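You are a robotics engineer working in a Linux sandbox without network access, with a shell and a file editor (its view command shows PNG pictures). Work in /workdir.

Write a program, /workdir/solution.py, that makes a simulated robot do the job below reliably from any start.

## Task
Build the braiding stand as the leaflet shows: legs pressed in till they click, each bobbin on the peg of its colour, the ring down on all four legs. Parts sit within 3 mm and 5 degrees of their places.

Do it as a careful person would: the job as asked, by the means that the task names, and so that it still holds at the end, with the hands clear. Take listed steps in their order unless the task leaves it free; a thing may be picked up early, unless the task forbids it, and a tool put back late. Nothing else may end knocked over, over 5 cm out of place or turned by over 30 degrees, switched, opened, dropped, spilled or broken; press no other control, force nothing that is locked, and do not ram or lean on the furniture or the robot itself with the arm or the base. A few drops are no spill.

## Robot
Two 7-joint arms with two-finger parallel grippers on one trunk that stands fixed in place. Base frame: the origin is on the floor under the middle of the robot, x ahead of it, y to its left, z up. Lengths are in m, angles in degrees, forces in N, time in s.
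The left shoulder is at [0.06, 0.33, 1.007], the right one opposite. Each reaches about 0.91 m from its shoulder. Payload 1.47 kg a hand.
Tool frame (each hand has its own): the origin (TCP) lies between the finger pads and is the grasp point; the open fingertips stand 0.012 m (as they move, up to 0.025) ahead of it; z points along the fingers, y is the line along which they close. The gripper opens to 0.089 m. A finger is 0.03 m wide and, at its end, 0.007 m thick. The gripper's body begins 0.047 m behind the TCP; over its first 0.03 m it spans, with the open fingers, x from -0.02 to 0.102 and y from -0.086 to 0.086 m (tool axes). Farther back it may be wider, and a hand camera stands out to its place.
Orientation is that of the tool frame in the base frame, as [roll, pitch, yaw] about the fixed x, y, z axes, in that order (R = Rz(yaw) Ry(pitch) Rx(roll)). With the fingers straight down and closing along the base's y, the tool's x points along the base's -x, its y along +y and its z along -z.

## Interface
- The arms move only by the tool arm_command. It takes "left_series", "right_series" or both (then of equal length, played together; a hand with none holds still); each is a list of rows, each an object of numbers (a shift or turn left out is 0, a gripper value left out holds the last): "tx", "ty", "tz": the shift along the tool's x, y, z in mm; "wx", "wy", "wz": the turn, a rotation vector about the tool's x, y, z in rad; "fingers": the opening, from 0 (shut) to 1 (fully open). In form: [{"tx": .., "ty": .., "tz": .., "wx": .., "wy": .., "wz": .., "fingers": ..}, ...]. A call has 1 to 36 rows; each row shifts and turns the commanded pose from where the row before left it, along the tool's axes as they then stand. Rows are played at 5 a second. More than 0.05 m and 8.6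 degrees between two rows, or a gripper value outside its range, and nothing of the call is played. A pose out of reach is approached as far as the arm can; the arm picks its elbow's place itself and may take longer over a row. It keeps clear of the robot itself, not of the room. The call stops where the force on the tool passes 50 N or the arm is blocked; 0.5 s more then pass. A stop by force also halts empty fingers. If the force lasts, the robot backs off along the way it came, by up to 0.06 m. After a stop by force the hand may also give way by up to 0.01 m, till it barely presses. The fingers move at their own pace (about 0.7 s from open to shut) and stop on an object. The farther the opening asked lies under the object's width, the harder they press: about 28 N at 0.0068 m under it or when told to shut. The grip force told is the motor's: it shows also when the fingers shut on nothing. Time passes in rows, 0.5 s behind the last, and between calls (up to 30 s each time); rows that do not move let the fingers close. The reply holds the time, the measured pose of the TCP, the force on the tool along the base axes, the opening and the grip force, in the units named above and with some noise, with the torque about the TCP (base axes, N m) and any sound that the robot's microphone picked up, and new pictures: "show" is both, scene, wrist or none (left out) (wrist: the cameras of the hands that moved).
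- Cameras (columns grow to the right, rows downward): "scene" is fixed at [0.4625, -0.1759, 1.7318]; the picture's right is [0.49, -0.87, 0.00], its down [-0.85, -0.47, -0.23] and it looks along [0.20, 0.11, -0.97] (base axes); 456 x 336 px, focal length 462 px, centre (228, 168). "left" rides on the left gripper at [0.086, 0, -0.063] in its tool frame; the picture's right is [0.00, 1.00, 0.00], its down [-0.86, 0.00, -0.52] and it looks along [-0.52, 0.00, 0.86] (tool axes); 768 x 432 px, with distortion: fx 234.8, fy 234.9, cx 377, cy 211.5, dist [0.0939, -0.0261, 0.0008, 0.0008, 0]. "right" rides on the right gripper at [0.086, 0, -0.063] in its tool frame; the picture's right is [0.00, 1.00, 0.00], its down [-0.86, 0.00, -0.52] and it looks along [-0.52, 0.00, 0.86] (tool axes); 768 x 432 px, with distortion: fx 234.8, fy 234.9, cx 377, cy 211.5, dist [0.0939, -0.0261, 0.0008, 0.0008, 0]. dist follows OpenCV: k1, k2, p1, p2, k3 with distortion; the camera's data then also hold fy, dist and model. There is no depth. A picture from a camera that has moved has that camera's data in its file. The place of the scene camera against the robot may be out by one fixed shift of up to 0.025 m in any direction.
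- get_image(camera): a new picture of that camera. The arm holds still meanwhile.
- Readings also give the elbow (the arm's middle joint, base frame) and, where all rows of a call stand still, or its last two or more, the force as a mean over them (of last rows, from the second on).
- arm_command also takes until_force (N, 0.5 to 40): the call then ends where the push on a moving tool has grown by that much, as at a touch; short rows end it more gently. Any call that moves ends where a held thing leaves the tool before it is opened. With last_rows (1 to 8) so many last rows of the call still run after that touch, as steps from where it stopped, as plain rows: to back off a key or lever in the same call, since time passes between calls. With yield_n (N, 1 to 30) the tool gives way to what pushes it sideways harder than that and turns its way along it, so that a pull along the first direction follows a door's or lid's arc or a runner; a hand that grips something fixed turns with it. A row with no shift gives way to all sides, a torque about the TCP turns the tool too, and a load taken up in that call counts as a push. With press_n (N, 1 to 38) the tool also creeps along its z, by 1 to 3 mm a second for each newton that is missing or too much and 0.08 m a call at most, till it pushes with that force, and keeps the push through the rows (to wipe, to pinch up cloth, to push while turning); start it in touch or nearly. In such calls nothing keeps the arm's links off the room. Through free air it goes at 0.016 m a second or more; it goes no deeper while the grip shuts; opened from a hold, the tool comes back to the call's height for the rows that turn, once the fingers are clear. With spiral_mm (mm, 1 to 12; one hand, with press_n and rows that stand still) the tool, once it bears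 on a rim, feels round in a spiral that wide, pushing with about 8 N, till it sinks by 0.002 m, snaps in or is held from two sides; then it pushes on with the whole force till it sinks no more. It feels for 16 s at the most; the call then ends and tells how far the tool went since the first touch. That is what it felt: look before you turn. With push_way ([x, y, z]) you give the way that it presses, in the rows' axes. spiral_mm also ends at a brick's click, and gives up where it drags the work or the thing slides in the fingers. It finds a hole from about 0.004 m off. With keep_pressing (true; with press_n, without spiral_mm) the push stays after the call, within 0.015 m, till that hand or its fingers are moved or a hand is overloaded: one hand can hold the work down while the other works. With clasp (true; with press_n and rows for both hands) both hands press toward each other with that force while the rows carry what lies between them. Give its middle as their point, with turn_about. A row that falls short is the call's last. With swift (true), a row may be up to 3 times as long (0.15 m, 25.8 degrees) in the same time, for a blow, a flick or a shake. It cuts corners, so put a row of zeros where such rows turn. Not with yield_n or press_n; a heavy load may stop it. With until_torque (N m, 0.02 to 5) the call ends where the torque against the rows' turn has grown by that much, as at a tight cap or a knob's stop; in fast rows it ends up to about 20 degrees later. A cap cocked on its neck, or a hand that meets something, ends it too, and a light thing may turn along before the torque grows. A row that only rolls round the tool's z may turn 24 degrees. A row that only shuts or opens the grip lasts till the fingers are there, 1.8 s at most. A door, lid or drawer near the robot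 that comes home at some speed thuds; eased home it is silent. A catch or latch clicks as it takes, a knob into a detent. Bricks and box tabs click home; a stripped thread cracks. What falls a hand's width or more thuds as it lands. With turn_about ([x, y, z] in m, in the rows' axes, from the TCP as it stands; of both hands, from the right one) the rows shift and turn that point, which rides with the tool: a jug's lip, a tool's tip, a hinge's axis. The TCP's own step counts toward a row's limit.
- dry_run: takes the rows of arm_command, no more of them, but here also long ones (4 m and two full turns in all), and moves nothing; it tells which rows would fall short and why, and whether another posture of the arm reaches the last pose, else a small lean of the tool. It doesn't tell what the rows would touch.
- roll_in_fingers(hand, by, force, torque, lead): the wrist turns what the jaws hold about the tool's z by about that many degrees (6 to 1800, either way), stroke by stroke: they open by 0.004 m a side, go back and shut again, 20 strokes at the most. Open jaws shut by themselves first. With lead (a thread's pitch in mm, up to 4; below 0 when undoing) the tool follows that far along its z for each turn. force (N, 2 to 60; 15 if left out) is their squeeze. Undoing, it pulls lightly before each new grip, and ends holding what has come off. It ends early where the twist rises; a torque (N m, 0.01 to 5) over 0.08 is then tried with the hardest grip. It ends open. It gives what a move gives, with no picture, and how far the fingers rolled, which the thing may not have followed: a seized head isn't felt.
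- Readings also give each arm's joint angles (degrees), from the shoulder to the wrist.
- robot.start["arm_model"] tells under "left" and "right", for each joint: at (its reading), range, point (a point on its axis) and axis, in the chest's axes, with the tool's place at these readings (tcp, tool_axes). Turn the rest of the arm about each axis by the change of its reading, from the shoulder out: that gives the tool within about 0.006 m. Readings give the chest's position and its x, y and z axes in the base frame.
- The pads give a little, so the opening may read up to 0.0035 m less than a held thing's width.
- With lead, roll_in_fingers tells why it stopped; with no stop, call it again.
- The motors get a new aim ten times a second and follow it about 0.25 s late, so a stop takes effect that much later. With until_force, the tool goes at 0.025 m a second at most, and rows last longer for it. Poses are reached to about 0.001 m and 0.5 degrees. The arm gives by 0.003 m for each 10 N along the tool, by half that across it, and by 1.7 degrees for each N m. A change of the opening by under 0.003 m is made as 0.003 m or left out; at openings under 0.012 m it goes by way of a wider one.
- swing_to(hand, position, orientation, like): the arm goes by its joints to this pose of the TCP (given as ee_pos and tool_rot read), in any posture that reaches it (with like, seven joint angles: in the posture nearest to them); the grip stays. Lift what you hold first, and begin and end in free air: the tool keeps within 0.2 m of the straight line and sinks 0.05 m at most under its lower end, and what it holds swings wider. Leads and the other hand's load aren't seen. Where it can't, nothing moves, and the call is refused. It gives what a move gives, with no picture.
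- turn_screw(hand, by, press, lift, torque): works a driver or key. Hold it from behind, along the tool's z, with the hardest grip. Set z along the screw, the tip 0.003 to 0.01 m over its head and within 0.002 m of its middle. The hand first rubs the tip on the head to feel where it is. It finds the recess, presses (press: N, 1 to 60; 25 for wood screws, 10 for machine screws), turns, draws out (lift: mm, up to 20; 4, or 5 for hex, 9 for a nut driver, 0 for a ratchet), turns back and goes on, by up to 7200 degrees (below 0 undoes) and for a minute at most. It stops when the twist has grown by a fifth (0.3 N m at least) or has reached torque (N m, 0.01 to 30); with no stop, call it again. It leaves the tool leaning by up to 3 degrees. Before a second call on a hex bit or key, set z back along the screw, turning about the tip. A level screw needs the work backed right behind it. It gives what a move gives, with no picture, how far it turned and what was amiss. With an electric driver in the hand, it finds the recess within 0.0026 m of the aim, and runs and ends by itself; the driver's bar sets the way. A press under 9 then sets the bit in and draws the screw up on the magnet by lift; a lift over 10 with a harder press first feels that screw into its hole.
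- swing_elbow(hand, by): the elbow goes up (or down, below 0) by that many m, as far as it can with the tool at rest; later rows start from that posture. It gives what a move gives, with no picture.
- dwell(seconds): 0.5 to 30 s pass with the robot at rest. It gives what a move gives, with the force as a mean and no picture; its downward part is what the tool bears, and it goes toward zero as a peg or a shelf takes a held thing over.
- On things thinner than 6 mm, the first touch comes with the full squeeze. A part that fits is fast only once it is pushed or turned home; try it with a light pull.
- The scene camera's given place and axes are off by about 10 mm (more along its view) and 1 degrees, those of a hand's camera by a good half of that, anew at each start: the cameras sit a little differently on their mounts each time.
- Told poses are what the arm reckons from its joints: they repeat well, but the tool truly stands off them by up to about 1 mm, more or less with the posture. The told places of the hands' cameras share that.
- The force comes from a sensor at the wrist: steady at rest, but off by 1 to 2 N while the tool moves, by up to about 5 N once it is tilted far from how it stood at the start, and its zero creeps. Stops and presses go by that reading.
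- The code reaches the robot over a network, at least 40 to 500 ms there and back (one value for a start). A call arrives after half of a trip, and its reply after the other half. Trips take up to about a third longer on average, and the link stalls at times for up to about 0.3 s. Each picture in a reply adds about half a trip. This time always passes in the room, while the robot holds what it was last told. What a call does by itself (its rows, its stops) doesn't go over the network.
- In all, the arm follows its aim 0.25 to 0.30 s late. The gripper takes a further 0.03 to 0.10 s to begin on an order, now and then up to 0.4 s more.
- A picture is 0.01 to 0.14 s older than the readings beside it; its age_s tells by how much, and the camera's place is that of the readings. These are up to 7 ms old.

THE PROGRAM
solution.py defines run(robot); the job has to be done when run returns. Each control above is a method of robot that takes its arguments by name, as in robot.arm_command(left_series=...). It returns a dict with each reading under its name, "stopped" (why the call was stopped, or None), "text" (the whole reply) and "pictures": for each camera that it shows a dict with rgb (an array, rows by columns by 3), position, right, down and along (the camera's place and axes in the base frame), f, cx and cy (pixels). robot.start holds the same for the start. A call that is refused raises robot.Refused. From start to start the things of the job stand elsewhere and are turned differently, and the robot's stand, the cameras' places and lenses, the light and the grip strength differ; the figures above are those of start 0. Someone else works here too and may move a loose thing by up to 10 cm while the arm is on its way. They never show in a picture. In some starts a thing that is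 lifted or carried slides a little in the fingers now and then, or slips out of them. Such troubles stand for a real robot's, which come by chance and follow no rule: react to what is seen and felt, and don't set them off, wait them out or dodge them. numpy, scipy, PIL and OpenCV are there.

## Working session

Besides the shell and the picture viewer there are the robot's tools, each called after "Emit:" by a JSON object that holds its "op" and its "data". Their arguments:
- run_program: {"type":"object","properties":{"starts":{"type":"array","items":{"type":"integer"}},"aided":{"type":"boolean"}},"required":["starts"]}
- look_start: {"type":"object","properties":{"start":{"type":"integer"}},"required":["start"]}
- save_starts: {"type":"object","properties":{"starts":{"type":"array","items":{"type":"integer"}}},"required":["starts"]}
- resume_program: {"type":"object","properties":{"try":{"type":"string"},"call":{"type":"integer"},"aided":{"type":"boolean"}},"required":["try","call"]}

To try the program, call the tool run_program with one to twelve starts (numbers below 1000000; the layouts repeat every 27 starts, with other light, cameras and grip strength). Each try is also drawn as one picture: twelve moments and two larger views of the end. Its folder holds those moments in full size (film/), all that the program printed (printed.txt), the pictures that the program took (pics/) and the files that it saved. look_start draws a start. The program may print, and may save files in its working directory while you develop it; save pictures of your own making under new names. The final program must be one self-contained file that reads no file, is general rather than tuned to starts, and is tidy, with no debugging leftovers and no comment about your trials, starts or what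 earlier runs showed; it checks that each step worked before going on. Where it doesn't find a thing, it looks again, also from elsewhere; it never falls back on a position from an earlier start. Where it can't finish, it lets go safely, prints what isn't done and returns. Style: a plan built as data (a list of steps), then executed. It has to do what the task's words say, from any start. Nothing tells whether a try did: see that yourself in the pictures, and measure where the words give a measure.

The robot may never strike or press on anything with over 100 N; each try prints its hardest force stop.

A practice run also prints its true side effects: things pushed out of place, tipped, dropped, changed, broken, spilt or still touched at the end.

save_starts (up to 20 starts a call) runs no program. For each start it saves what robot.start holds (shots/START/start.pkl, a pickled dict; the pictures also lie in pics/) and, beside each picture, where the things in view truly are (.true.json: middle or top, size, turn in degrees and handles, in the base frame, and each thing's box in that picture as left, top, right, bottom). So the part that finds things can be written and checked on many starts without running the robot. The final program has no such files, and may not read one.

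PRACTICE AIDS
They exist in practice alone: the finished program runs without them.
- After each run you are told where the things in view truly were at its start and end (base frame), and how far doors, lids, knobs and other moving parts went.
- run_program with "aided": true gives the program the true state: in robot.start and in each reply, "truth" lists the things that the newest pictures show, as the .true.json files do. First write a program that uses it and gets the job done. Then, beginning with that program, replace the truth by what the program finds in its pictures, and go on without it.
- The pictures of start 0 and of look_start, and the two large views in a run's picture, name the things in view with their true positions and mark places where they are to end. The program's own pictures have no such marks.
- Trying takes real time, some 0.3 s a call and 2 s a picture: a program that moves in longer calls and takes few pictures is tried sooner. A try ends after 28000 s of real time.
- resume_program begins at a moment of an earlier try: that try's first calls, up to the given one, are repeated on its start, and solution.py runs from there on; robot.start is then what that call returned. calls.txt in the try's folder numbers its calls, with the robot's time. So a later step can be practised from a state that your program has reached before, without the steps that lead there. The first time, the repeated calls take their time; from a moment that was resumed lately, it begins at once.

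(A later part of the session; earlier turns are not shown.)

View /workdir/v/m0.png

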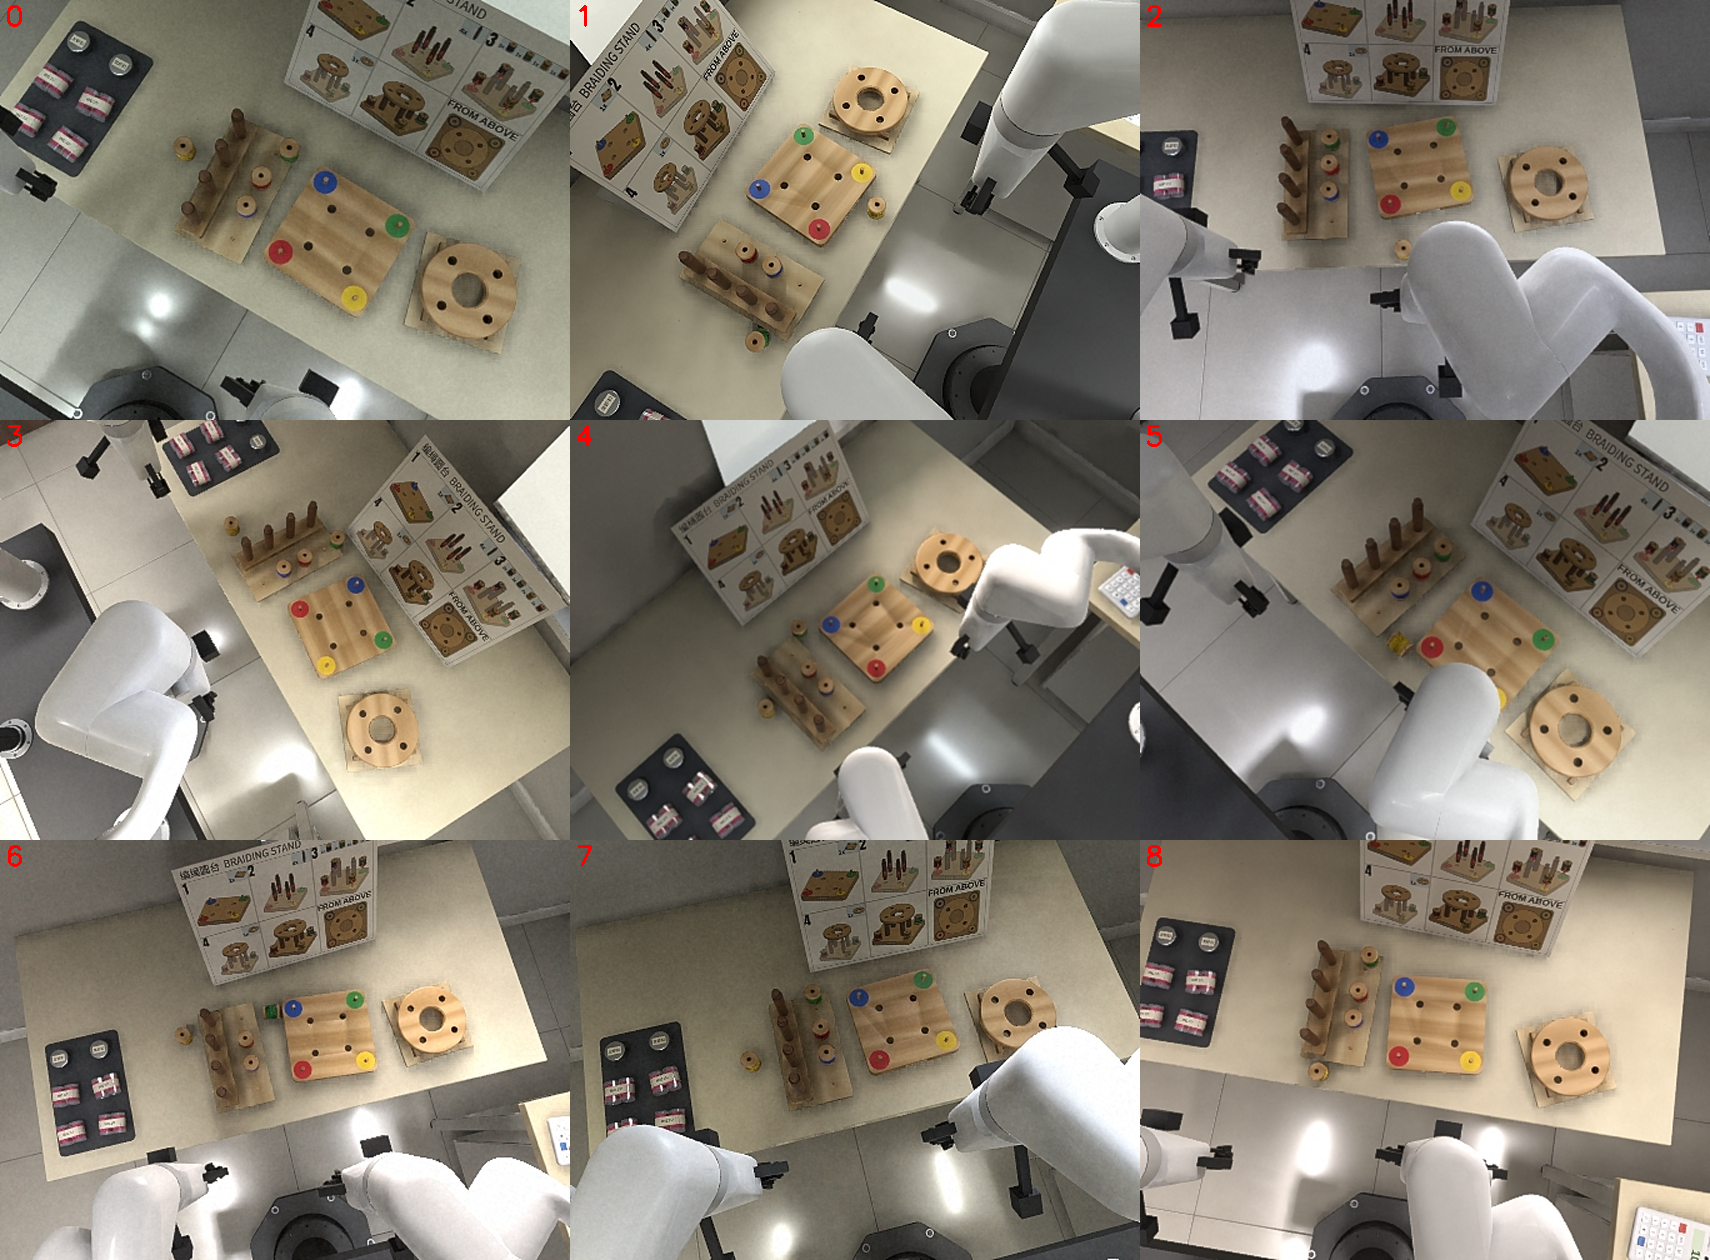

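View /workdir/v/m1.png

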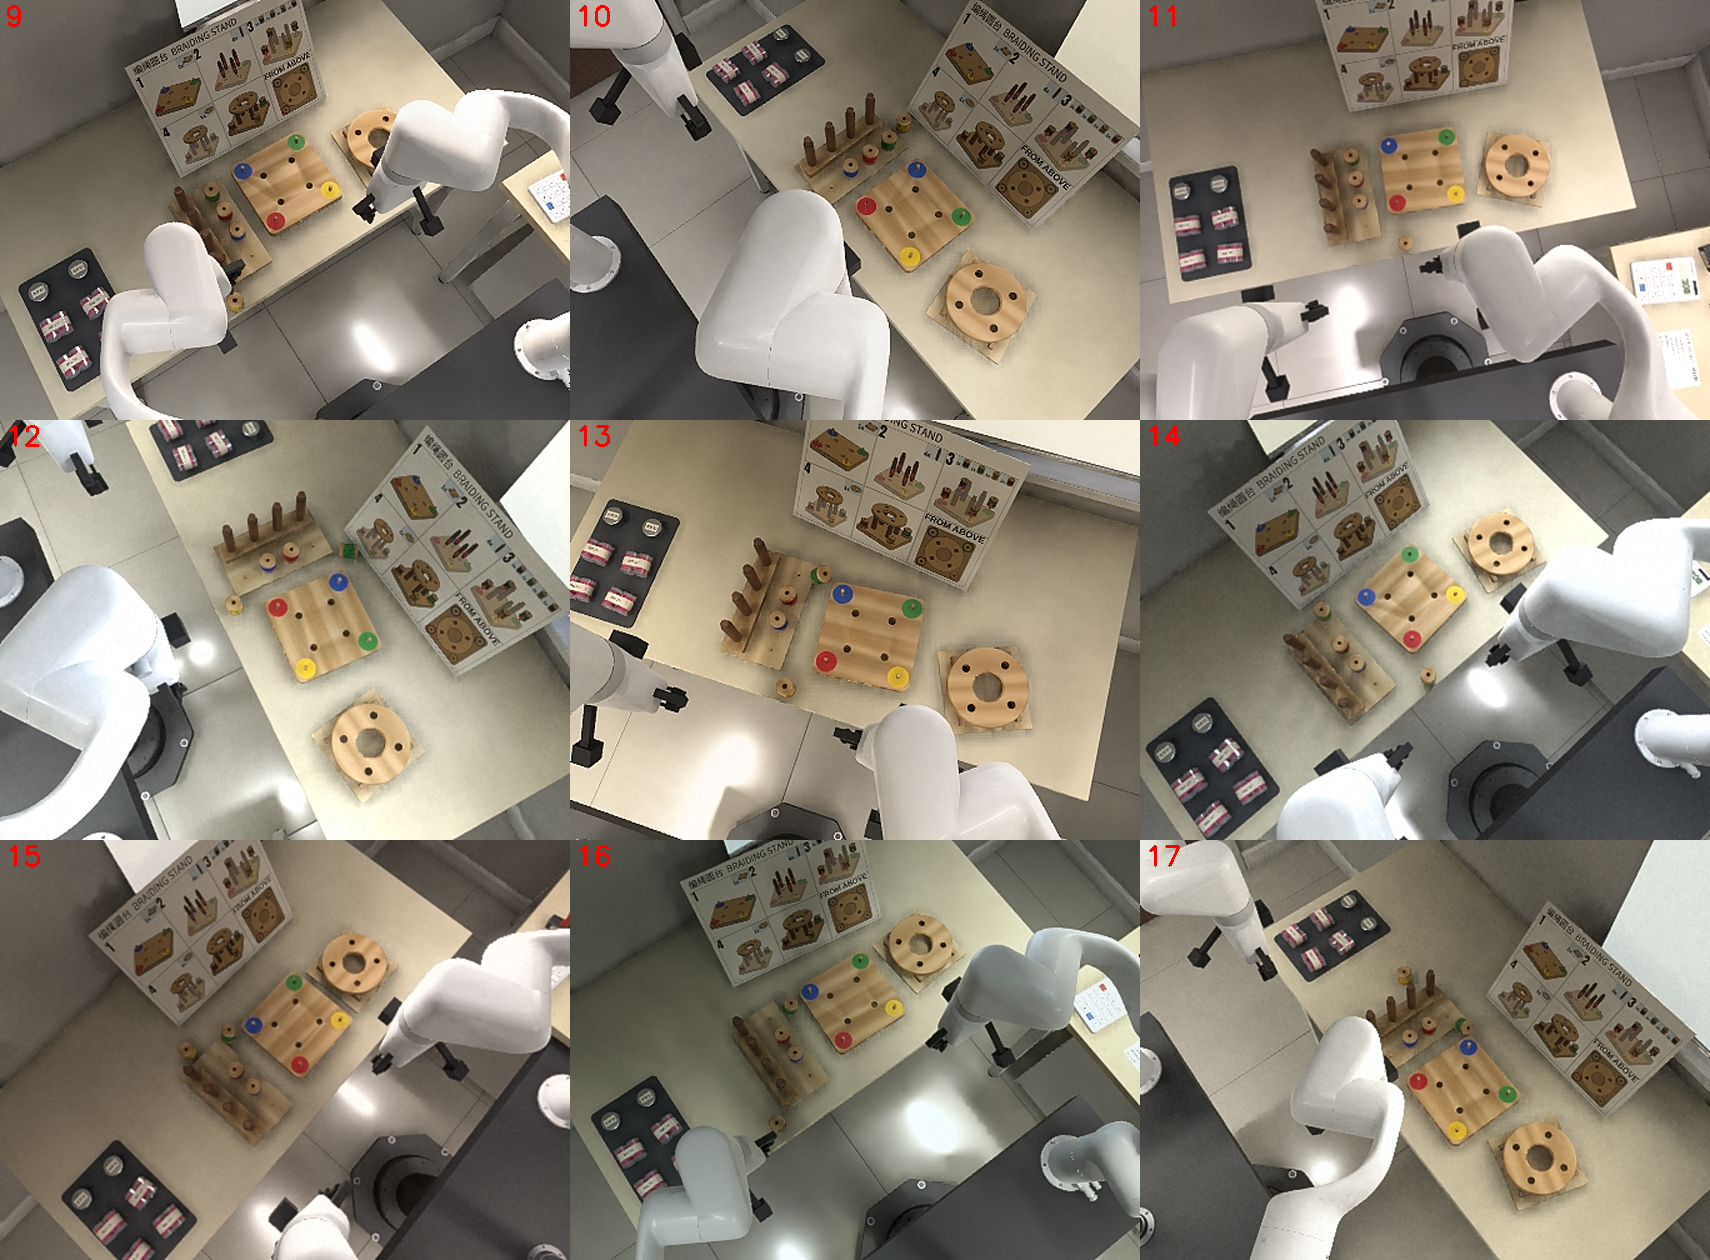

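View /workdir/v/m2.png

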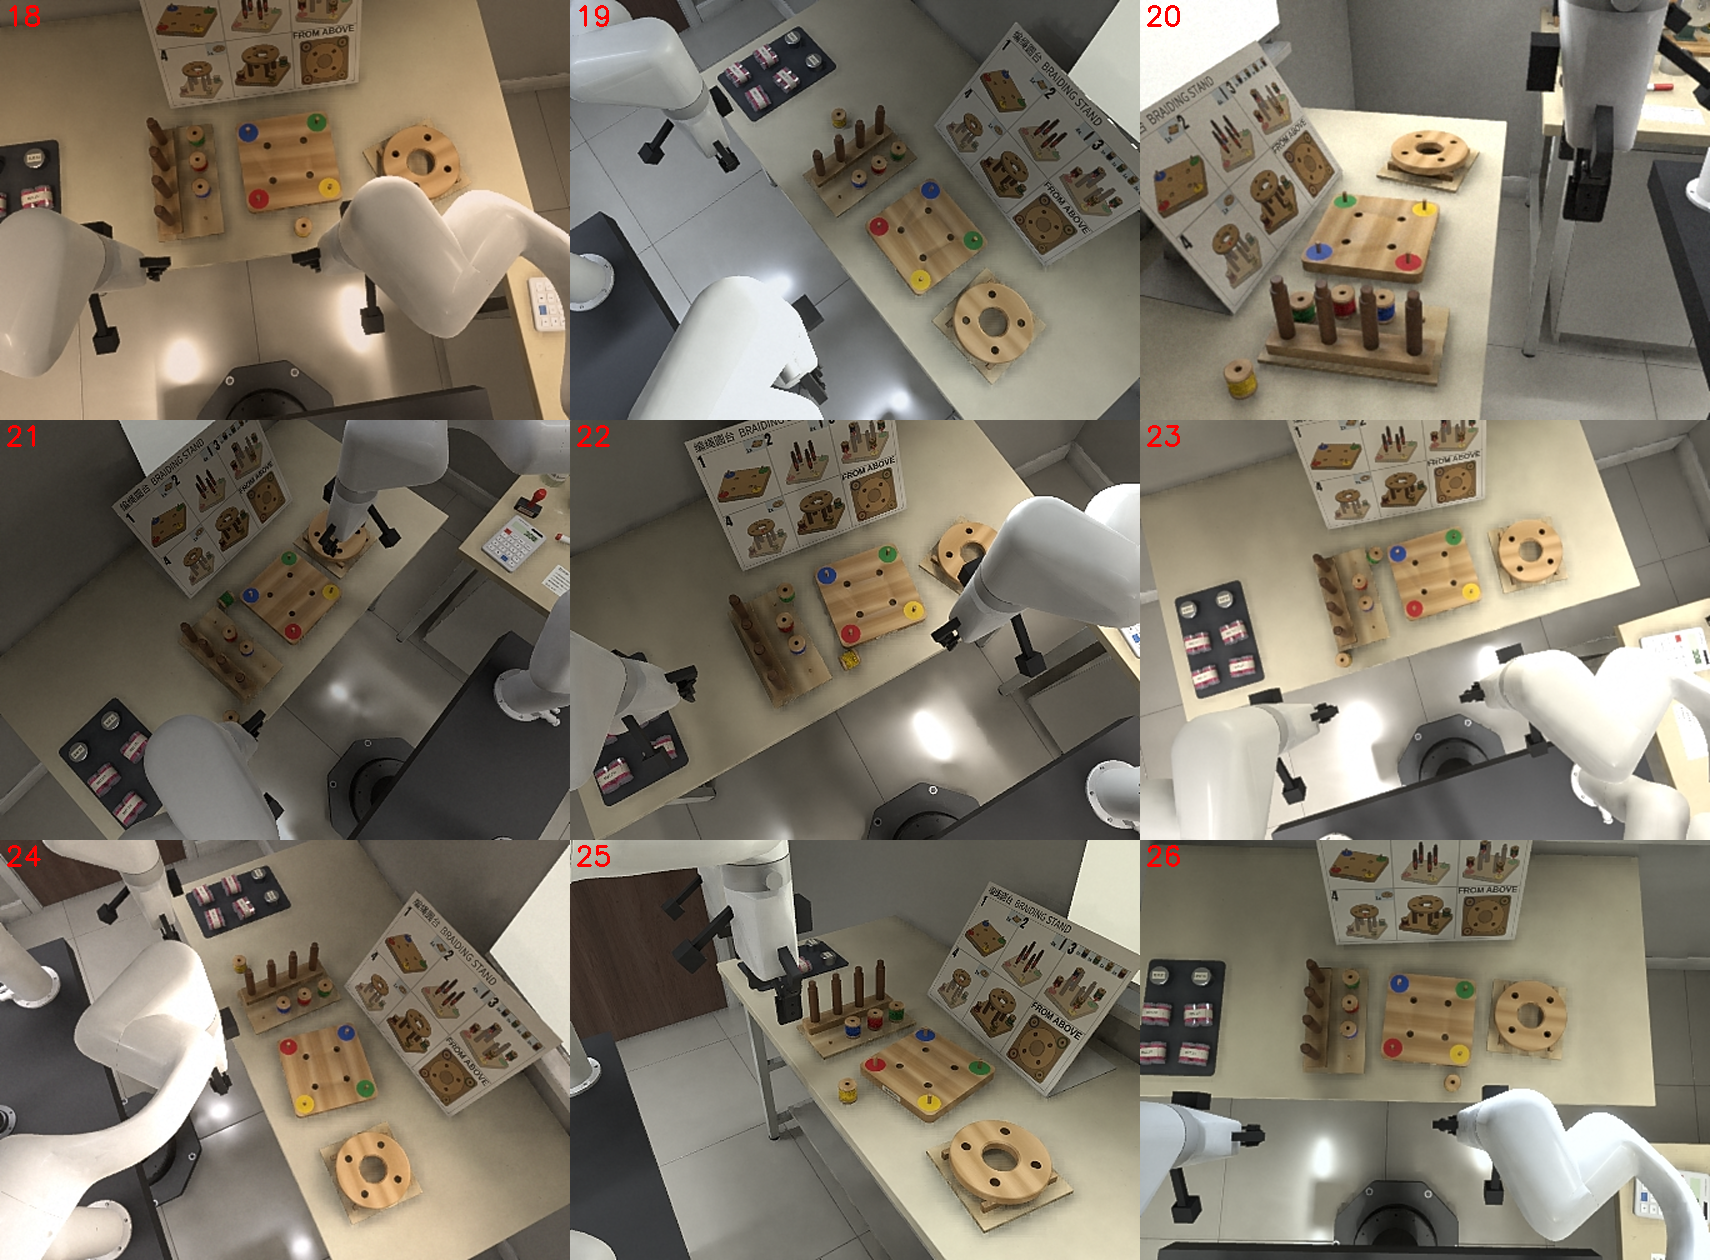

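```bash
cd /workdir; python3 -c "
import json,pickle
for s in range(27):
    th={}
    for c in ['scene','left','right']:
        for t in json.load(open(f'/workdir/shots/{s}/pics/000_{c}.true.json'))['things']:
            th[(t['name'],tuple(t['centre']))]=t
    L=list(th.values())
    g=lambda n:[t for t in L if t['name']==n]
    f=lambda t:'(%.3f %.3f %.3f y%d t%d)'%(*t['centre'],t['yaw'],t['tilt'])
    print(s,'base',*map(f,g('braiding stand base')),'ring',*map(f,g('braiding ring')),'board',*map(f,g('leg board')), 'legs',len(g('stand leg')),set(t['tilt'] for t in g('stand leg')))
    print('     bob',*map(f,g('braiding bobbin')), set(t['name'] for t in L)-{'braiding stand base','braiding ring','leg board','stand leg','braiding bobbin','spool pack','mat','clasp tin','ring rest'})
"; grep -h -E "bobbin|leg|ring|base" v/all.txt | sed -E 's/^ *([a-z ]+) \[[^]]*\] (\[[^]]*\]).*/\1 \2/' | sort | uniq -c
```

```text
0 base (0.662 -0.184 0.763 y-93 t0) ring (0.690 -0.414 0.776 y-77 t0) board (0.656 0.019 0.755 y-86 t0) legs 4 {0}
     bob (0.688 -0.013 0.771 y14 t0) (0.669 0.137 0.760 y122 t0) (0.756 -0.030 0.771 y115 t0) (0.630 -0.017 0.771 y-36 t0) set()
1 base (0.662 -0.104 0.763 y-95 t0) ring (0.647 -0.324 0.776 y-85 t0) board (0.660 0.120 0.755 y-90 t0) legs 4 {0}
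     bob (0.689 0.086 0.771 y10 t0) (0.520 -0.120 0.760 y-177 t0) (0.583 0.210 0.764 y-72 t17) (0.631 0.086 0.771 y-40 t0) set()
2 base (0.686 -0.099 0.763 y-81 t0) ring (0.631 -0.364 0.776 y-82 t0) board (0.660 0.120 0.755 y-90 t0) legs 4 {0}
     bob (0.689 0.086 0.771 y10 t0) (0.506 -0.062 0.760 y83 t0) (0.747 0.086 0.771 y60 t0) (0.631 0.086 0.771 y-40 t0) set()
3 base (0.681 -0.149 0.763 y-96 t0) ring (0.631 -0.400 0.776 y-114 t0) board (0.660 0.070 0.755 y-90 t0) legs 4 {0}
     bob (0.689 0.036 0.771 y10 t0) (0.577 0.203 0.760 y-103 t0) (0.781 0.036 0.771 y-156 t0) (0.631 0.036 0.771 y-40 t0) set()
4 base (0.660 -0.050 0.763 y-90 t0) ring (0.647 -0.282 0.776 y-77 t0) board (0.660 0.170 0.755 y-90 t0) legs 4 {0}
     bob (0.689 0.136 0.771 y10 t0) (0.691 0.262 0.760 y122 t0) (0.779 0.084 0.760 y105 t0) (0.631 0.136 0.771 y-40 t0) set()
5 base (0.654 -0.055 0.763 y-89 t0) ring (0.632 -0.271 0.776 y-94 t0) board (0.652 0.172 0.755 y-93 t0) legs 4 {0}
     bob (0.679 0.136 0.771 y7 t0) (0.543 0.068 0.758 y178 t90) (0.737 0.133 0.771 y57 t0) (0.621 0.139 0.771 y-43 t0) set()
6 base (0.657 -0.157 0.763 y-95 t0) ring (0.633 -0.395 0.776 y-86 t0) board (0.660 0.070 0.755 y-90 t0) legs 4 {0}
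     bob (0.689 0.036 0.771 y10 t0) (0.734 0.177 0.760 y-131 t0) (0.744 -0.037 0.758 y173 t90) (0.631 0.036 0.771 y-40 t0) set()
7 base (0.674 -0.088 0.763 y-87 t0) ring (0.621 -0.326 0.776 y-90 t0) board (0.660 0.120 0.755 y-90 t0) legs 4 {0}
     bob (0.689 0.086 0.771 y10 t0) (0.658 0.245 0.760 y-115 t0) (0.771 0.085 0.771 y-119 t0) (0.631 0.086 0.771 y-40 t0) set()
8 base (0.701 -0.086 0.763 y-85 t0) ring (0.673 -0.363 0.776 y-67 t0) board (0.710 0.120 0.755 y-90 t0) legs 4 {0}
     bob (0.739 0.086 0.771 y10 t0) (0.562 0.140 0.760 y-37 t0) (0.818 0.077 0.771 y-120 t0) (0.681 0.086 0.771 y-40 t0) set()
9 base (0.682 -0.077 0.763 y-91 t0) ring (0.645 -0.321 0.776 y-94 t0) board (0.660 0.120 0.755 y-90 t0) legs 4 {0}
     bob (0.689 0.086 0.771 y10 t0) (0.499 0.172 0.760 y-116 t0) (0.747 0.086 0.771 y60 t0) (0.631 0.086 0.771 y-40 t0) set()
10 base (0.672 -0.033 0.763 y-92 t0) ring (0.644 -0.273 0.776 y-76 t0) board (0.660 0.170 0.755 y-90 t0) legs 4 {0}
     bob (0.689 0.136 0.771 y10 t0) (0.812 0.155 0.760 y179 t0) (0.747 0.136 0.771 y60 t0) (0.631 0.136 0.771 y-40 t0) set()
11 base (0.681 -0.081 0.763 y-93 t0) ring (0.641 -0.314 0.776 y-113 t0) board (0.660 0.120 0.755 y-90 t0) legs 4 {0}
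     bob (0.689 0.086 0.771 y10 t0) (0.508 -0.004 0.760 y1 t0) (0.747 0.086 0.771 y60 t0) (0.631 0.086 0.771 y-40 t0) set()
12 base (0.675 -0.092 0.763 y-93 t0) ring (0.643 -0.358 0.776 y-80 t0) board (0.659 0.120 0.755 y-90 t0) legs 4 {0}
     bob (0.688 0.086 0.771 y10 t0) (0.521 0.034 0.760 y-24 t0) (0.810 0.037 0.758 y58 t90) (0.630 0.086 0.771 y-40 t0) set()
13 base (0.663 -0.051 0.763 y-85 t0) ring (0.628 -0.304 0.776 y-68 t0) board (0.660 0.170 0.755 y-90 t0) legs 4 {0}
     bob (0.689 0.136 0.771 y10 t0) (0.507 0.077 0.760 y83 t0) (0.756 0.087 0.765 y99 t33) (0.631 0.136 0.771 y-40 t0) set()
14 base (0.677 -0.109 0.763 y-84 t0) ring (0.633 -0.356 0.776 y-100 t0) board (0.659 0.122 0.755 y-88 t0) legs 4 {0}
     bob (0.688 0.089 0.771 y12 t0) (0.508 -0.017 0.760 y-43 t0) (0.777 0.073 0.771 y-15 t0) (0.630 0.088 0.771 y-38 t0) set()
15 base (0.660 -0.050 0.763 y-90 t0) ring (0.652 -0.257 0.776 y-89 t0) board (0.660 0.170 0.755 y-90 t0) legs 4 {0}
     bob (0.689 0.136 0.771 y10 t0) (0.810 0.176 0.760 y99 t0) (0.766 0.080 0.764 y88 t17) (0.631 0.136 0.771 y-40 t0) set()
16 base (0.667 -0.154 0.763 y-92 t0) ring (0.682 -0.375 0.776 y-85 t0) board (0.660 0.070 0.755 y-90 t0) legs 4 {0}
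     bob (0.689 0.036 0.771 y10 t0) (0.521 0.162 0.760 y-129 t0) (0.741 -0.020 0.764 y175 t17) (0.631 0.036 0.771 y-40 t0) set()
17 base (0.655 -0.187 0.763 y-91 t0) ring (0.682 -0.421 0.776 y-107 t0) board (0.660 0.020 0.755 y-90 t0) legs 4 {0}
     bob (0.689 -0.014 0.771 y10 t0) (0.730 0.142 0.760 y129 t0) (0.759 -0.065 0.765 y175 t47) (0.631 -0.014 0.771 y-40 t0) set()
18 base (0.670 -0.150 0.763 y-89 t0) ring (0.621 -0.420 0.776 y-70 t0) board (0.660 0.070 0.755 y-90 t0) legs 4 {0}
     bob (0.689 0.036 0.771 y10 t0) (0.524 -0.159 0.760 y-170 t0) (0.747 0.036 0.771 y60 t0) (0.631 0.036 0.771 y-40 t0) set()
19 base (0.718 -0.056 0.763 y-92 t0) ring (0.696 -0.284 0.776 y-86 t0) board (0.710 0.170 0.755 y-90 t0) legs 4 {0}
     bob (0.739 0.136 0.771 y10 t0) (0.747 0.300 0.760 y40 t0) (0.797 0.136 0.771 y60 t0) (0.681 0.136 0.771 y-40 t0) set()
20 base (0.688 -0.099 0.763 y-91 t0) ring (0.633 -0.362 0.776 y-102 t0) board (0.660 0.120 0.755 y-90 t0) legs 4 {0}
     bob (0.689 0.086 0.771 y10 t0) (0.784 0.228 0.760 y-178 t0) (0.743 0.108 0.771 y-172 t0) (0.631 0.086 0.771 y-40 t0) set()
21 base (0.650 -0.151 0.763 y-90 t0) ring (0.670 -0.362 0.776 y-89 t0) board (0.660 0.070 0.755 y-90 t0) legs 4 {0}
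     bob (0.689 0.036 0.771 y10 t0) (0.542 0.182 0.760 y124 t0) (0.767 -0.027 0.758 y177 t90) (0.631 0.036 0.771 y-40 t0) {'leaflet'}
22 base (0.664 -0.110 0.763 y-98 t0) ring (0.629 -0.358 0.776 y-68 t0) board (0.660 0.120 0.755 y-90 t0) legs 4 {0}
     bob (0.689 0.086 0.771 y10 t0) (0.553 0.003 0.758 y1 t90) (0.750 0.053 0.771 y88 t0) (0.631 0.086 0.771 y-40 t0) set()
23 base (0.660 -0.100 0.763 y-90 t0) ring (0.640 -0.345 0.776 y-93 t0) board (0.660 0.120 0.755 y-90 t0) legs 4 {0}
     bob (0.689 0.086 0.771 y10 t0) (0.514 0.179 0.760 y-172 t0) (0.746 0.033 0.765 y80 t23) (0.631 0.086 0.771 y-40 t0) set()
24 base (0.655 -0.205 0.763 y-100 t0) ring (0.637 -0.459 0.776 y-92 t0) board (0.660 0.020 0.755 y-90 t0) legs 4 {0}
     bob (0.689 -0.014 0.771 y10 t0) (0.579 0.154 0.760 y-97 t0) (0.747 -0.014 0.771 y60 t0) (0.631 -0.014 0.771 y-40 t0) set()
25 base (0.696 -0.050 0.763 y-80 t0) ring (0.646 -0.308 0.776 y-96 t0) board (0.660 0.170 0.755 y-90 t0) legs 4 {0}
     bob (0.689 0.136 0.771 y10 t0) (0.525 -0.025 0.760 y-92 t0) (0.747 0.136 0.771 y60 t0) (0.631 0.136 0.771 y-40 t0) set()
26 base (0.663 -0.090 0.763 y-94 t0) ring (0.671 -0.314 0.776 y-96 t0) board (0.660 0.120 0.755 y-90 t0) legs 4 {0}
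     bob (0.689 0.086 0.771 y10 t0) (0.520 -0.143 0.760 y88 t0) (0.747 0.086 0.771 y60 t0) (0.631 0.086 0.771 y-40 t0) set()
    108 braiding bobbin [0.036, 0.036, 0.04]
     27 braiding ring [0.16, 0.16, 0.018]
     27 braiding stand base [0.2, 0.2, 0.046]
     27 leg board [0.136, 0.244, 0.031]
     11 ring rest [0.17, 0.17, 0.027]
    108 stand leg [0.022, 0.022, 0.117]
```

Emit:
{"op": "look_start", "data": {"start": 6}}

```text
time_s: 0.0
left_ee_pos: [0.4264, 0.1801, 1.0035]
left_tool_rot: [-180.0, 0.1, 179.9]
left_wrist_force: [0.0, 0.0, 0.0]
left_moment: [0.0, 0.0, 0.0]
left_opening: 0.0887
left_finger_force: 0.0
left_joint angles: [38.6, -16.1, -14.8, 126.9, -4.4, 68.6, -154.1]
left_elbow: [0.0429, 0.3611, 1.3029]
right_ee_pos: [0.3738, -0.1166, 1.0818]
right_tool_rot: [180.0, 0.0, -180.0]
right_wrist_force: [0.0, 0.0, 0.0]
right_moment: [0.0, 0.0, 0.0]
right_opening: 0.0887
right_finger_force: 0.0
right_joint angles: [61.3, -20.9, -22.0, 117.3, -7.8, 82.3, -138.3]
right_elbow: [0.0491, -0.3911, 1.298]
chest position: [-0.0, 0.0001, 1.0072]
chest axes: [[1.0, -0.0004, 0.0], [0.0004, 1.0, 0.0], [0.0, 0.0, 1.0]]
pictures: runs/003_start6/pics/000_scene.png, runs/003_start6/pics/000_right.png, runs/003_start6/pics/000_left.png
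```

View /workdir/runs/003_start6/pics/000_scene.png

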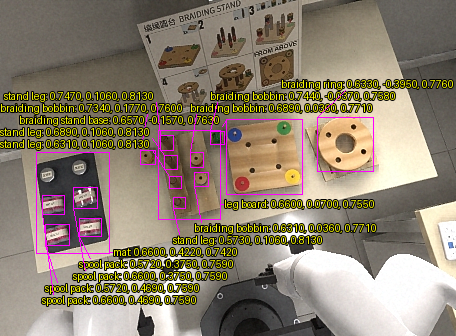

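```bash
cd /workdir; grep -A8 leaflet shots/21/pics/*.true.json | tr '{' '\n' | grep leaflet; python3 -c "
import cv2,numpy as np
a=cv2.imread('shots/20/pics/000_scene.png'); b=cv2.imread('shots/25/pics/000_scene.png')
cv2.imwrite('v/a.png',np.hstack([cv2.resize(a[20:,:310],None,fx=3,fy=3,interpolation=cv2.INTER_CUBIC),cv2.resize(b[20:,146:],None,fx=3,fy=3,interpolation=cv2.INTER_CUBIC)]))
"
```

```text
"name": "leaflet", "centre": [0.945, -0.175, 0.873], "size": [0.42, 0.193, 0.265], "yaw": -89.0, "tilt": 0, "foot_top_z": [0.74, 1.005], "box": [14, 304, 309, 501]}, 
"name": "leaflet", "centre": [0.945, -0.175, 0.873], "size": [0.42, 0.193, 0.265], "yaw": -89.0, "tilt": 0, "foot_top_z": [0.74, 1.005], "box": [285, 278, 547, 398]}, 
"name": "leaflet", "centre": [0.945, -0.175, 0.873], "size": [0.42, 0.193, 0.265], "yaw": -89.0, "tilt": 0, "foot_top_z": [0.74, 1.005], "box": [89, 0, 234, 143]}, 
```

View /workdir/v/a.png

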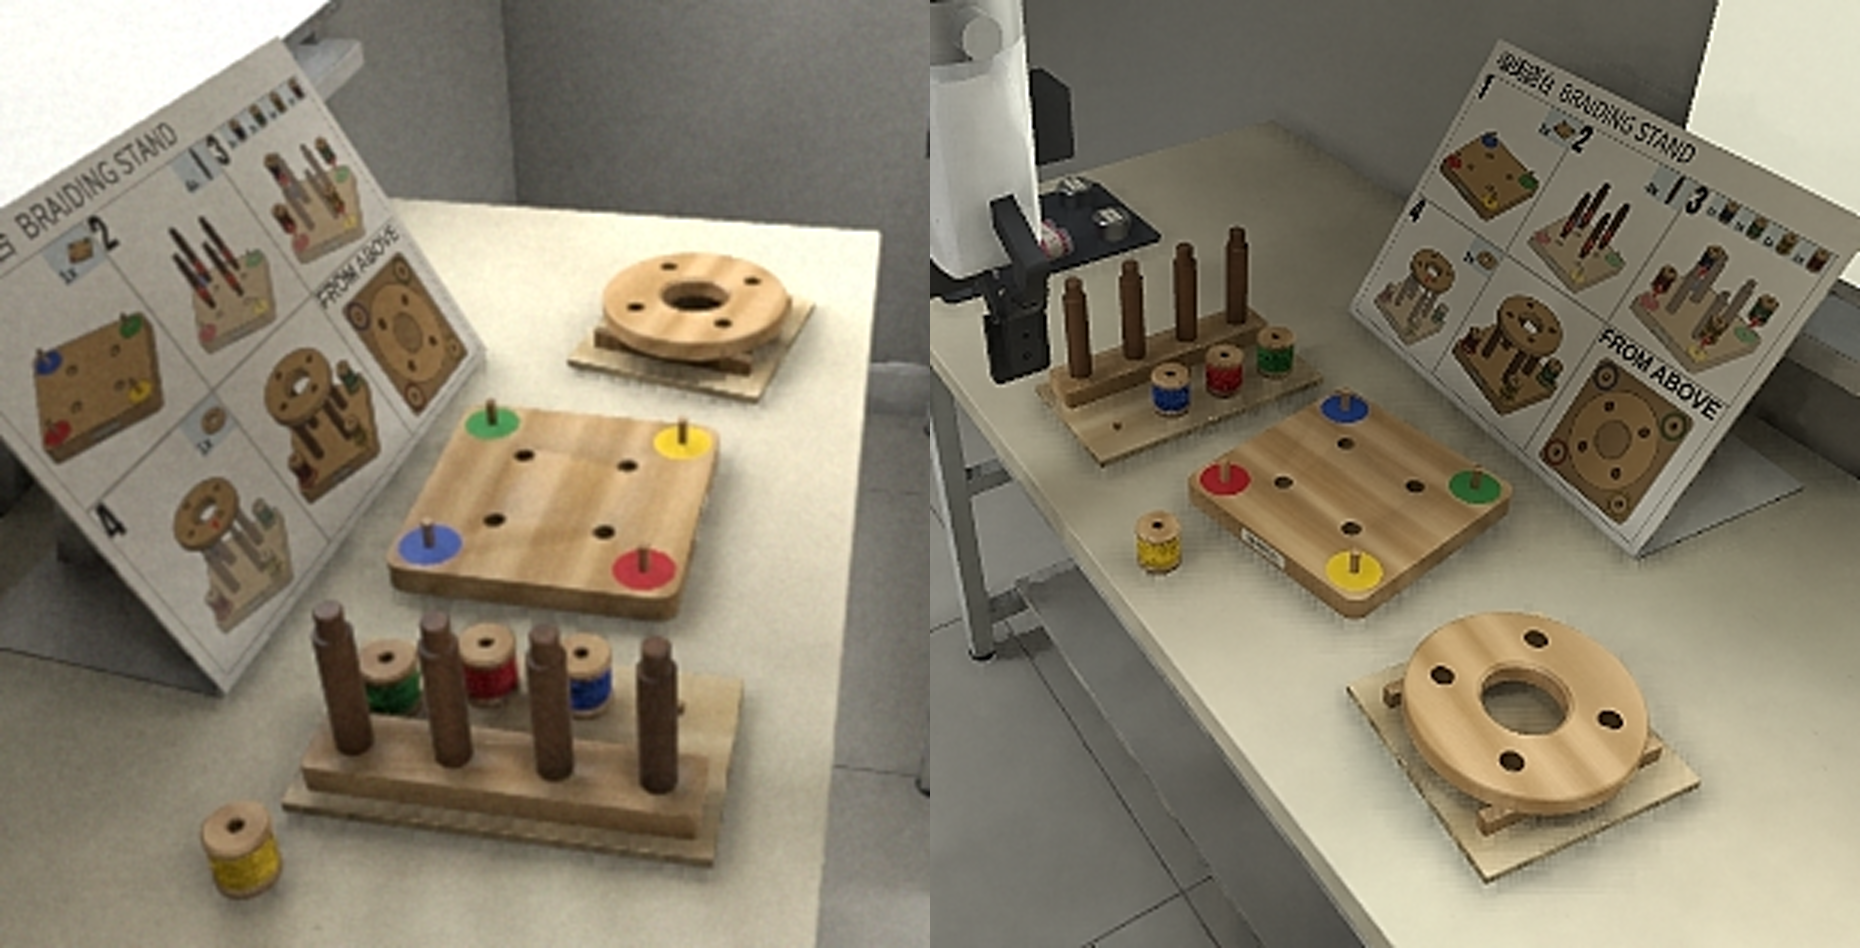

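```bash
mkdir -p /workdir/dev && cd /workdir/dev && cat > kin.py <<'EOF'
import numpy as np, pickle
from scipy.spatial.transform import Rotation as Rot
def rotv(v): return Rot.from_rotvec(v).as_matrix()
def tool_rot(heading, tilt):
    """fingers point down, leaned by tilt toward heading; camera on the upper (far) side for tilt>0"""
    h=np.array([np.cos(heading),np.sin(heading),0]); up=np.array([0,0,1.])
    z=h*np.sin(tilt)-up*np.cos(tilt); x=h*np.cos(tilt)+up*np.sin(tilt)
    return np.column_stack([x,np.cross(z,x),z])
class Kin:
    def __init__(s,start,hand):
        m=start['arm_model'][hand]; c=np.array(start['chest position']); A=np.array(start['chest axes']).T
        s.q0=np.radians(m['at']); s.lim=np.radians(m['range'])
        s.pt=np.array(m['point'])@A.T+c; s.ax=np.array(m['axis'])@A.T; s.ax/=np.linalg.norm(s.ax,axis=1)[:,None]
        s.p0=A@m['tcp']+c; s.R0=A@np.array(m['tool_axes']).T
    def fk(s,q):
        R=np.eye(3); t=np.zeros(3); P=[];W=[]
        for i in range(7):
            P.append(R@s.pt[i]+t); W.append(R@s.ax[i])
            Ri=rotv(s.ax[i]*(q[i]-s.q0[i])); t=t+R@(s.pt[i]-Ri@s.pt[i]); R=R@Ri
        return R@s.p0+t,R@s.R0,np.array(P),np.array(W)
    def ik(s,p,R,q,n=100):
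        q=q.copy()
        for _ in range(n):
            pp,RR,P,W=s.fk(q)
            e=np.r_[p-pp,0.3*Rot.from_matrix(R@RR.T).as_rotvec()]
            if np.linalg.norm(e)<2e-4: return q,True
            J=np.vstack([np.cross(W,pp-P).T,0.3*W.T])
            d=J.T@np.linalg.solve(J@J.T+1e-4*np.eye(6),e)
            d*=min(1,0.3/np.abs(d).max())
            q=np.clip(q+d,s.lim[:,0],s.lim[:,1])
        return q,False
if __name__=='__main__':
    st=pickle.load(open('../shots/0/start.pkl','rb'))
    for hand in ['left','right']:
        k=Kin(st,hand); sh=k.pt[0]
        print(hand,k.fk(k.q0)[0])
        for z in [0.76,0.85,0.97]:
          out=[]
          for tilt in [-20,0,15,30,45,60,75,90]:
            hd=np.radians(-30 if hand=='left' else 30)
            q=np.radians([30,0,0,110,0,60,0]); best=None
            for r in np.arange(0.45,1,0.01):
                p=np.array([sh[0]+r*np.cos(hd),sh[1]+r*np.sin(hd),z])
                q2,ok=k.ik(p,tool_rot(hd,np.radians(tilt)),q)
                if ok: best=r;q=q2
                elif best: break
            out.append((tilt,round(float(best),2)))
          print(z,out)
        for tilt in [0,45,75]:
            q,ok=k.ik(np.array([sh[0]+.66*np.cos(hd),sh[1]+.66*np.sin(hd),0.85]),tool_rot(hd,np.radians(tilt)),np.radians([30,0,0,110,0,60,0])); print(tilt,ok,np.degrees(q).round())
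EOF
python3 kin.py; cd ..; python3 -c "
import pickle
for s in range(27):
    d=pickle.load(open(f'shots/{s}/start.pkl','rb'))
    print(s,d['left_joint angles'],d['right_joint angles'],d['left']['f'],d['right']['f'],d['left']['dist'][:2],d['left']['cx'],d['left']['cy'],d['scene']['f'],'dist' in d['scene'])
"
```

```text
left [0.47879508 0.23740856 1.0043    ]
0.76 [(-20, 0.63), (0, 0.72), (15, 0.78), (30, 0.83), (45, 0.86), (60, 0.87), (75, 0.85), (90, 0.8)]
0.85 [(-20, 0.62), (0, 0.71), (15, 0.78), (30, 0.83), (45, 0.87), (60, 0.89), (75, 0.88), (90, 0.85)]
0.97 [(-20, 0.59), (0, 0.69), (15, 0.76), (30, 0.82), (45, 0.87), (60, 0.9), (75, 0.9), (90, 0.88)]
0 True [30. 44. -0. 72.  0. 64. -0.]
45 True [ 30.  31.  -0. 120.  -0. -16.  -0.]
75 True [ 30.  49.  -0. 119.  -0. -63.   0.]
right [ 0.39880596 -0.23535952  1.0662    ]
0.76 [(-20, 0.63), (0, 0.72), (15, 0.78), (30, 0.83), (45, 0.86), (60, 0.87), (75, 0.85), (90, 0.8)]
0.85 [(-20, 0.62), (0, 0.71), (15, 0.78), (30, 0.83), (45, 0.87), (60, 0.89), (75, 0.88), (90, 0.85)]
0.97 [(-20, 0.59), (0, 0.69), (15, 0.76), (30, 0.82), (45, 0.87), (60, 0.9), (75, 0.9), (90, 0.88)]
0 True [30. 44.  0. 72. -0. 64.  0.]
45 True [ 30.  31.  -0. 120.  -0. -16.   0.]
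75 True [ 30.  49.  -0. 119.   0. -63.   0.]Traceback (most recent call last):
  File "<string>", line 5, in <module>
    print(s,d['left_joint angles'],d['right_joint angles'],d['left']['f'],d['right']['f'],d['left']['dist'][:2],d['left']['cx'],d['left']['cy'],d['scene']['f'],'dist' in d['scene'])
                                                           ~^^^^^^^^
KeyError: 'left'
```

```bash
cd /workdir; python3 -c "
import pickle
for s in range(27):
    d=pickle.load(open(f'shots/{s}/start.pkl','rb')); P=d.get('pictures',d)
    print(s,d['left_joint angles'],d['right_joint angles'],list(P.keys())[-4:],[(P[c]['f'],P[c].get('dist',[0,0])[0],P[c]['cx'],P[c]['cy']) for c in ['left','right','scene'] if c in P])
" | sed 's/np.float64//g'; cat shots/1/pics/000_left.json
```

```text
0 [90.6, -28.5, -66.3, 119.3, -27.0, 74.7, -145.2] [76.0, -38.4, -43.3, 123.2, -25.3, 87.0, -139.1] ['scene', 'right', 'left'] [(234.8, (0.0939), 377.0, 211.5), (234.8, (0.0939), 377.0, 211.5), (461.6, 0, 228.0, 168.0)]
1 [38.2, -19.6, -15.8, 127.5, -5.5, 71.5, -155.1] [62.0, -22.6, -23.0, 120.1, -8.8, 80.9, -138.1] ['scene', 'right', 'left'] [(234.8, (0.0939), 377.0, 211.5), (234.8, (0.0939), 377.0, 211.5), (380.0, 0, 228.0, 168.0)]
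2 [34.4, -13.9, -15.4, 126.2, -4.0, 67.3, -159.1] [61.1, -21.8, -22.1, 118.1, -8.0, 82.4, -138.4] ['scene', 'right', 'left'] [(234.8, (0.0939), 377.0, 211.5), (234.8, (0.0939), 377.0, 211.5), (381.5, 0, 228.0, 168.0)]
3 [84.4, -33.4, -62.1, 123.0, -30.1, 76.2, -145.3] [59.6, -24.6, -21.6, 119.3, -8.9, 83.9, -139.0] ['scene', 'right', 'left'] [(234.8, (0.0939), 377.0, 211.5), (234.8, (0.0939), 377.0, 211.5), (337.9, 0, 228.0, 168.0)]
4 [67.1, -40.2, -38.6, 126.8, -23.8, 86.9, -142.9] [26.2, -4.0, 4.2, 114.7, 0.3, 69.4, -149.6] ['scene', 'right', 'left'] [(234.8, (0.0939), 377.0, 211.5), (234.8, (0.0939), 377.0, 211.5), (461.6, 0, 228.0, 168.0)]
5 [36.6, -25.2, -16.6, 127.3, -7.1, 77.0, -156.9] [36.9, -6.5, -7.9, 118.9, -1.0, 67.6, -150.5] ['scene', 'right', 'left'] [(234.8, (0.0939), 377.0, 211.5), (234.8, (0.0939), 377.0, 211.5), (428.5, 0, 228.0, 168.0)]
6 [38.6, -16.1, -14.8, 126.9, -4.4, 68.6, -154.1] [61.3, -20.9, -22.0, 117.3, -7.8, 82.3, -138.3] ['scene', 'right', 'left'] [(234.8, (0.0939), 377.0, 211.5), (234.8, (0.0939), 377.0, 211.5), (349.1, 0, 228.0, 168.0)]
7 [82.1, -45.8, -45.2, 123.4, -30.8, 92.2, -134.3] [44.2, -13.8, -5.7, 111.0, -1.4, 82.7, -141.2] ['scene', 'right', 'left'] [(234.8, (0.0939), 377.0, 211.5), (234.8, (0.0939), 377.0, 211.5), (372.4, 0, 228.0, 168.0)]
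8 [36.6, -25.1, -16.4, 126.5, -7.0, 77.9, -156.8] [46.6, -8.5, -17.1, 112.4, -2.6, 75.7, -149.6] ['scene', 'right', 'left'] [(234.8, (0.0939), 377.0, 211.5), (234.8, (0.0939), 377.0, 211.5), (389.7, 0, 228.0, 168.0)]
9 [68.6, -20.4, -46.6, 115.0, -14.9, 79.7, -153.4] [83.4, -16.5, -49.9, 114.8, -12.9, 76.3, -142.2] ['scene', 'right', 'left'] [(234.8, (0.0939), 377.0, 211.5), (234.8, (0.0939), 377.0, 211.5), (461.6, 0, 228.0, 168.0)]
10 [34.7, -27.9, -15.6, 121.4, -7.3, 85.6, -158.7] [60.1, -22.6, -21.4, 117.5, -8.1, 83.7, -138.9] ['scene', 'right', 'left'] [(234.8, (0.0939), 377.0, 211.5), (234.8, (0.0939), 377.0, 211.5), (362.0, 0, 228.0, 168.0)]
11 [37.9, -20.1, -14.9, 118.8, -5.1, 80.8, -155.4] [36.9, -7.1, -7.4, 112.1, -1.0, 75.0, -150.3] ['scene', 'right', 'left'] [(234.8, (0.0939), 377.0, 211.5), (234.8, (0.0939), 377.0, 211.5), (321.1, 0, 228.0, 168.0)]
12 [86.2, -45.5, -45.6, 118.3, -30.8, 96.3, -133.1] [50.0, -17.9, -12.2, 114.5, -3.8, 82.9, -141.2] ['scene', 'right', 'left'] [(234.8, (0.0939), 377.0, 211.5), (234.8, (0.0939), 377.0, 211.5), (377.0, 0, 228.0, 168.0)]
13 [37.7, -21.7, -15.7, 122.9, -5.9, 78.2, -155.7] [83.2, -19.5, -50.4, 118.8, -15.5, 74.5, -141.2] ['scene', 'right', 'left'] [(234.8, (0.0939), 377.0, 211.5), (234.8, (0.0939), 377.0, 211.5), (400.6, 0, 228.0, 168.0)]
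14 [39.1, -16.8, -14.5, 117.7, -4.2, 78.7, -153.9] [83.3, -18.6, -50.3, 117.6, -14.7, 75.1, -141.6] ['scene', 'right', 'left'] [(234.8, (0.0939), 377.0, 211.5), (234.8, (0.0939), 377.0, 211.5), (326.1, 0, 228.0, 168.0)]
15 [66.8, -37.7, -38.7, 127.1, -22.7, 84.7, -143.3] [28.1, -1.3, 4.1, 114.7, 0.1, 66.5, -147.8] ['scene', 'right', 'left'] [(234.8, (0.0939), 377.0, 211.5), (234.8, (0.0939), 377.0, 211.5), (317.3, 0, 228.0, 168.0)]
16 [73.3, -28.3, -51.1, 122.3, -22.2, 77.4, -149.0] [79.6, -32.3, -44.8, 116.9, -22.3, 87.5, -139.4] ['scene', 'right', 'left'] [(234.8, (0.0939), 377.0, 211.5), (234.8, (0.0939), 377.0, 211.5), (449.7, 0, 228.0, 168.0)]
17 [38.3, -18.4, -14.4, 116.5, -4.6, 81.4, -154.7] [81.4, -29.6, -46.4, 115.8, -21.0, 85.8, -139.4] ['scene', 'right', 'left'] [(234.8, (0.0939), 377.0, 211.5), (234.8, (0.0939), 377.0, 211.5), (461.6, 0, 228.0, 168.0)]
18 [40.1, -9.6, -12.4, 120.0, -2.1, 69.2, -151.7] [80.3, -30.9, -48.1, 123.8, -23.0, 78.9, -138.8] ['scene', 'right', 'left'] [(234.8, (0.0939), 377.0, 211.5), (234.8, (0.0939), 377.0, 211.5), (387.2, 0, 228.0, 168.0)]
19 [83.1, -34.6, -61.7, 124.6, -31.1, 75.7, -145.2] [50.7, -17.7, -12.8, 113.9, -3.9, 83.4, -141.0] ['scene', 'right', 'left'] [(234.8, (0.0939), 377.0, 211.5), (234.8, (0.0939), 377.0, 211.5), (350.9, 0, 228.0, 168.0)]
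20 [85.3, -35.6, -47.7, 116.1, -25.4, 89.7, -136.2] [45.5, -14.5, -7.2, 116.4, -1.9, 78.0, -141.1] ['scene', 'right', 'left'] [(234.8, (0.0939), 377.0, 211.5), (234.8, (0.0939), 377.0, 211.5), (446.3, 0, 228.0, 168.0)]
21 [68.8, -22.1, -45.0, 116.9, -15.7, 79.5, -151.3] [-53.0, 40.8, 84.9, 94.8, -40.9, 83.0, -143.7] ['scene', 'right', 'left'] [(234.8, (0.0939), 377.0, 211.5), (234.8, (0.0939), 377.0, 211.5), (308.6, 0, 228.0, 168.0)]
22 [111.4, -46.2, -81.8, 98.5, -45.6, 89.9, -146.7] [86.6, -20.9, -51.7, 114.3, -16.6, 79.2, -140.0] ['scene', 'right', 'left'] [(234.8, (0.0939), 377.0, 211.5), (234.8, (0.0939), 377.0, 211.5), (367.7, 0, 228.0, 168.0)]
23 [36.8, -22.8, -15.1, 118.7, -5.9, 83.3, -156.5] [60.8, -23.9, -22.4, 120.0, -9.0, 82.2, -138.7] ['scene', 'right', 'left'] [(234.8, (0.0939), 377.0, 211.5), (234.8, (0.0939), 377.0, 211.5), (323.6, 0, 228.0, 168.0)]
24 [39.8, -10.9, -13.0, 122.8, -2.6, 67.8, -152.1] [81.0, -30.9, -47.1, 119.6, -22.3, 83.1, -138.8] ['scene', 'right', 'left'] [(234.8, (0.0939), 377.0, 211.5), (234.8, (0.0939), 377.0, 211.5), (332.3, 0, 228.0, 168.0)]
25 [38.3, -18.8, -15.5, 127.4, -5.2, 70.7, -154.8] [47.6, -19.5, -11.0, 117.9, -3.7, 81.3, -142.2] ['scene', 'right', 'left'] [(234.8, (0.0939), 377.0, 211.5), (234.8, (0.0939), 377.0, 211.5), (399.4, 0, 228.0, 168.0)]
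26 [37.1, -23.6, -16.1, 125.3, -6.5, 77.5, -156.3] [82.1, -25.7, -51.2, 126.1, -20.9, 71.9, -139.5] ['scene', 'right', 'left'] [(234.8, (0.0939), 377.0, 211.5), (234.8, (0.0939), 377.0, 211.5), (352.9, 0, 228.0, 168.0)]
{"position": [0.3314, 0.1993, 1.0806], "right": [0.0026, 1.0, 0.0013], "down": [0.8569, -0.0029, 0.5154], "along": [0.5154, -0.0002, -0.8569], "f": 234.8, "cx": 377.0, "cy": 211.5, "fy": 234.9, "dist": [0.0939, -0.0261, 0.0008, 0.0008, 0], "model": "radial", "age_s": 0.044}
```

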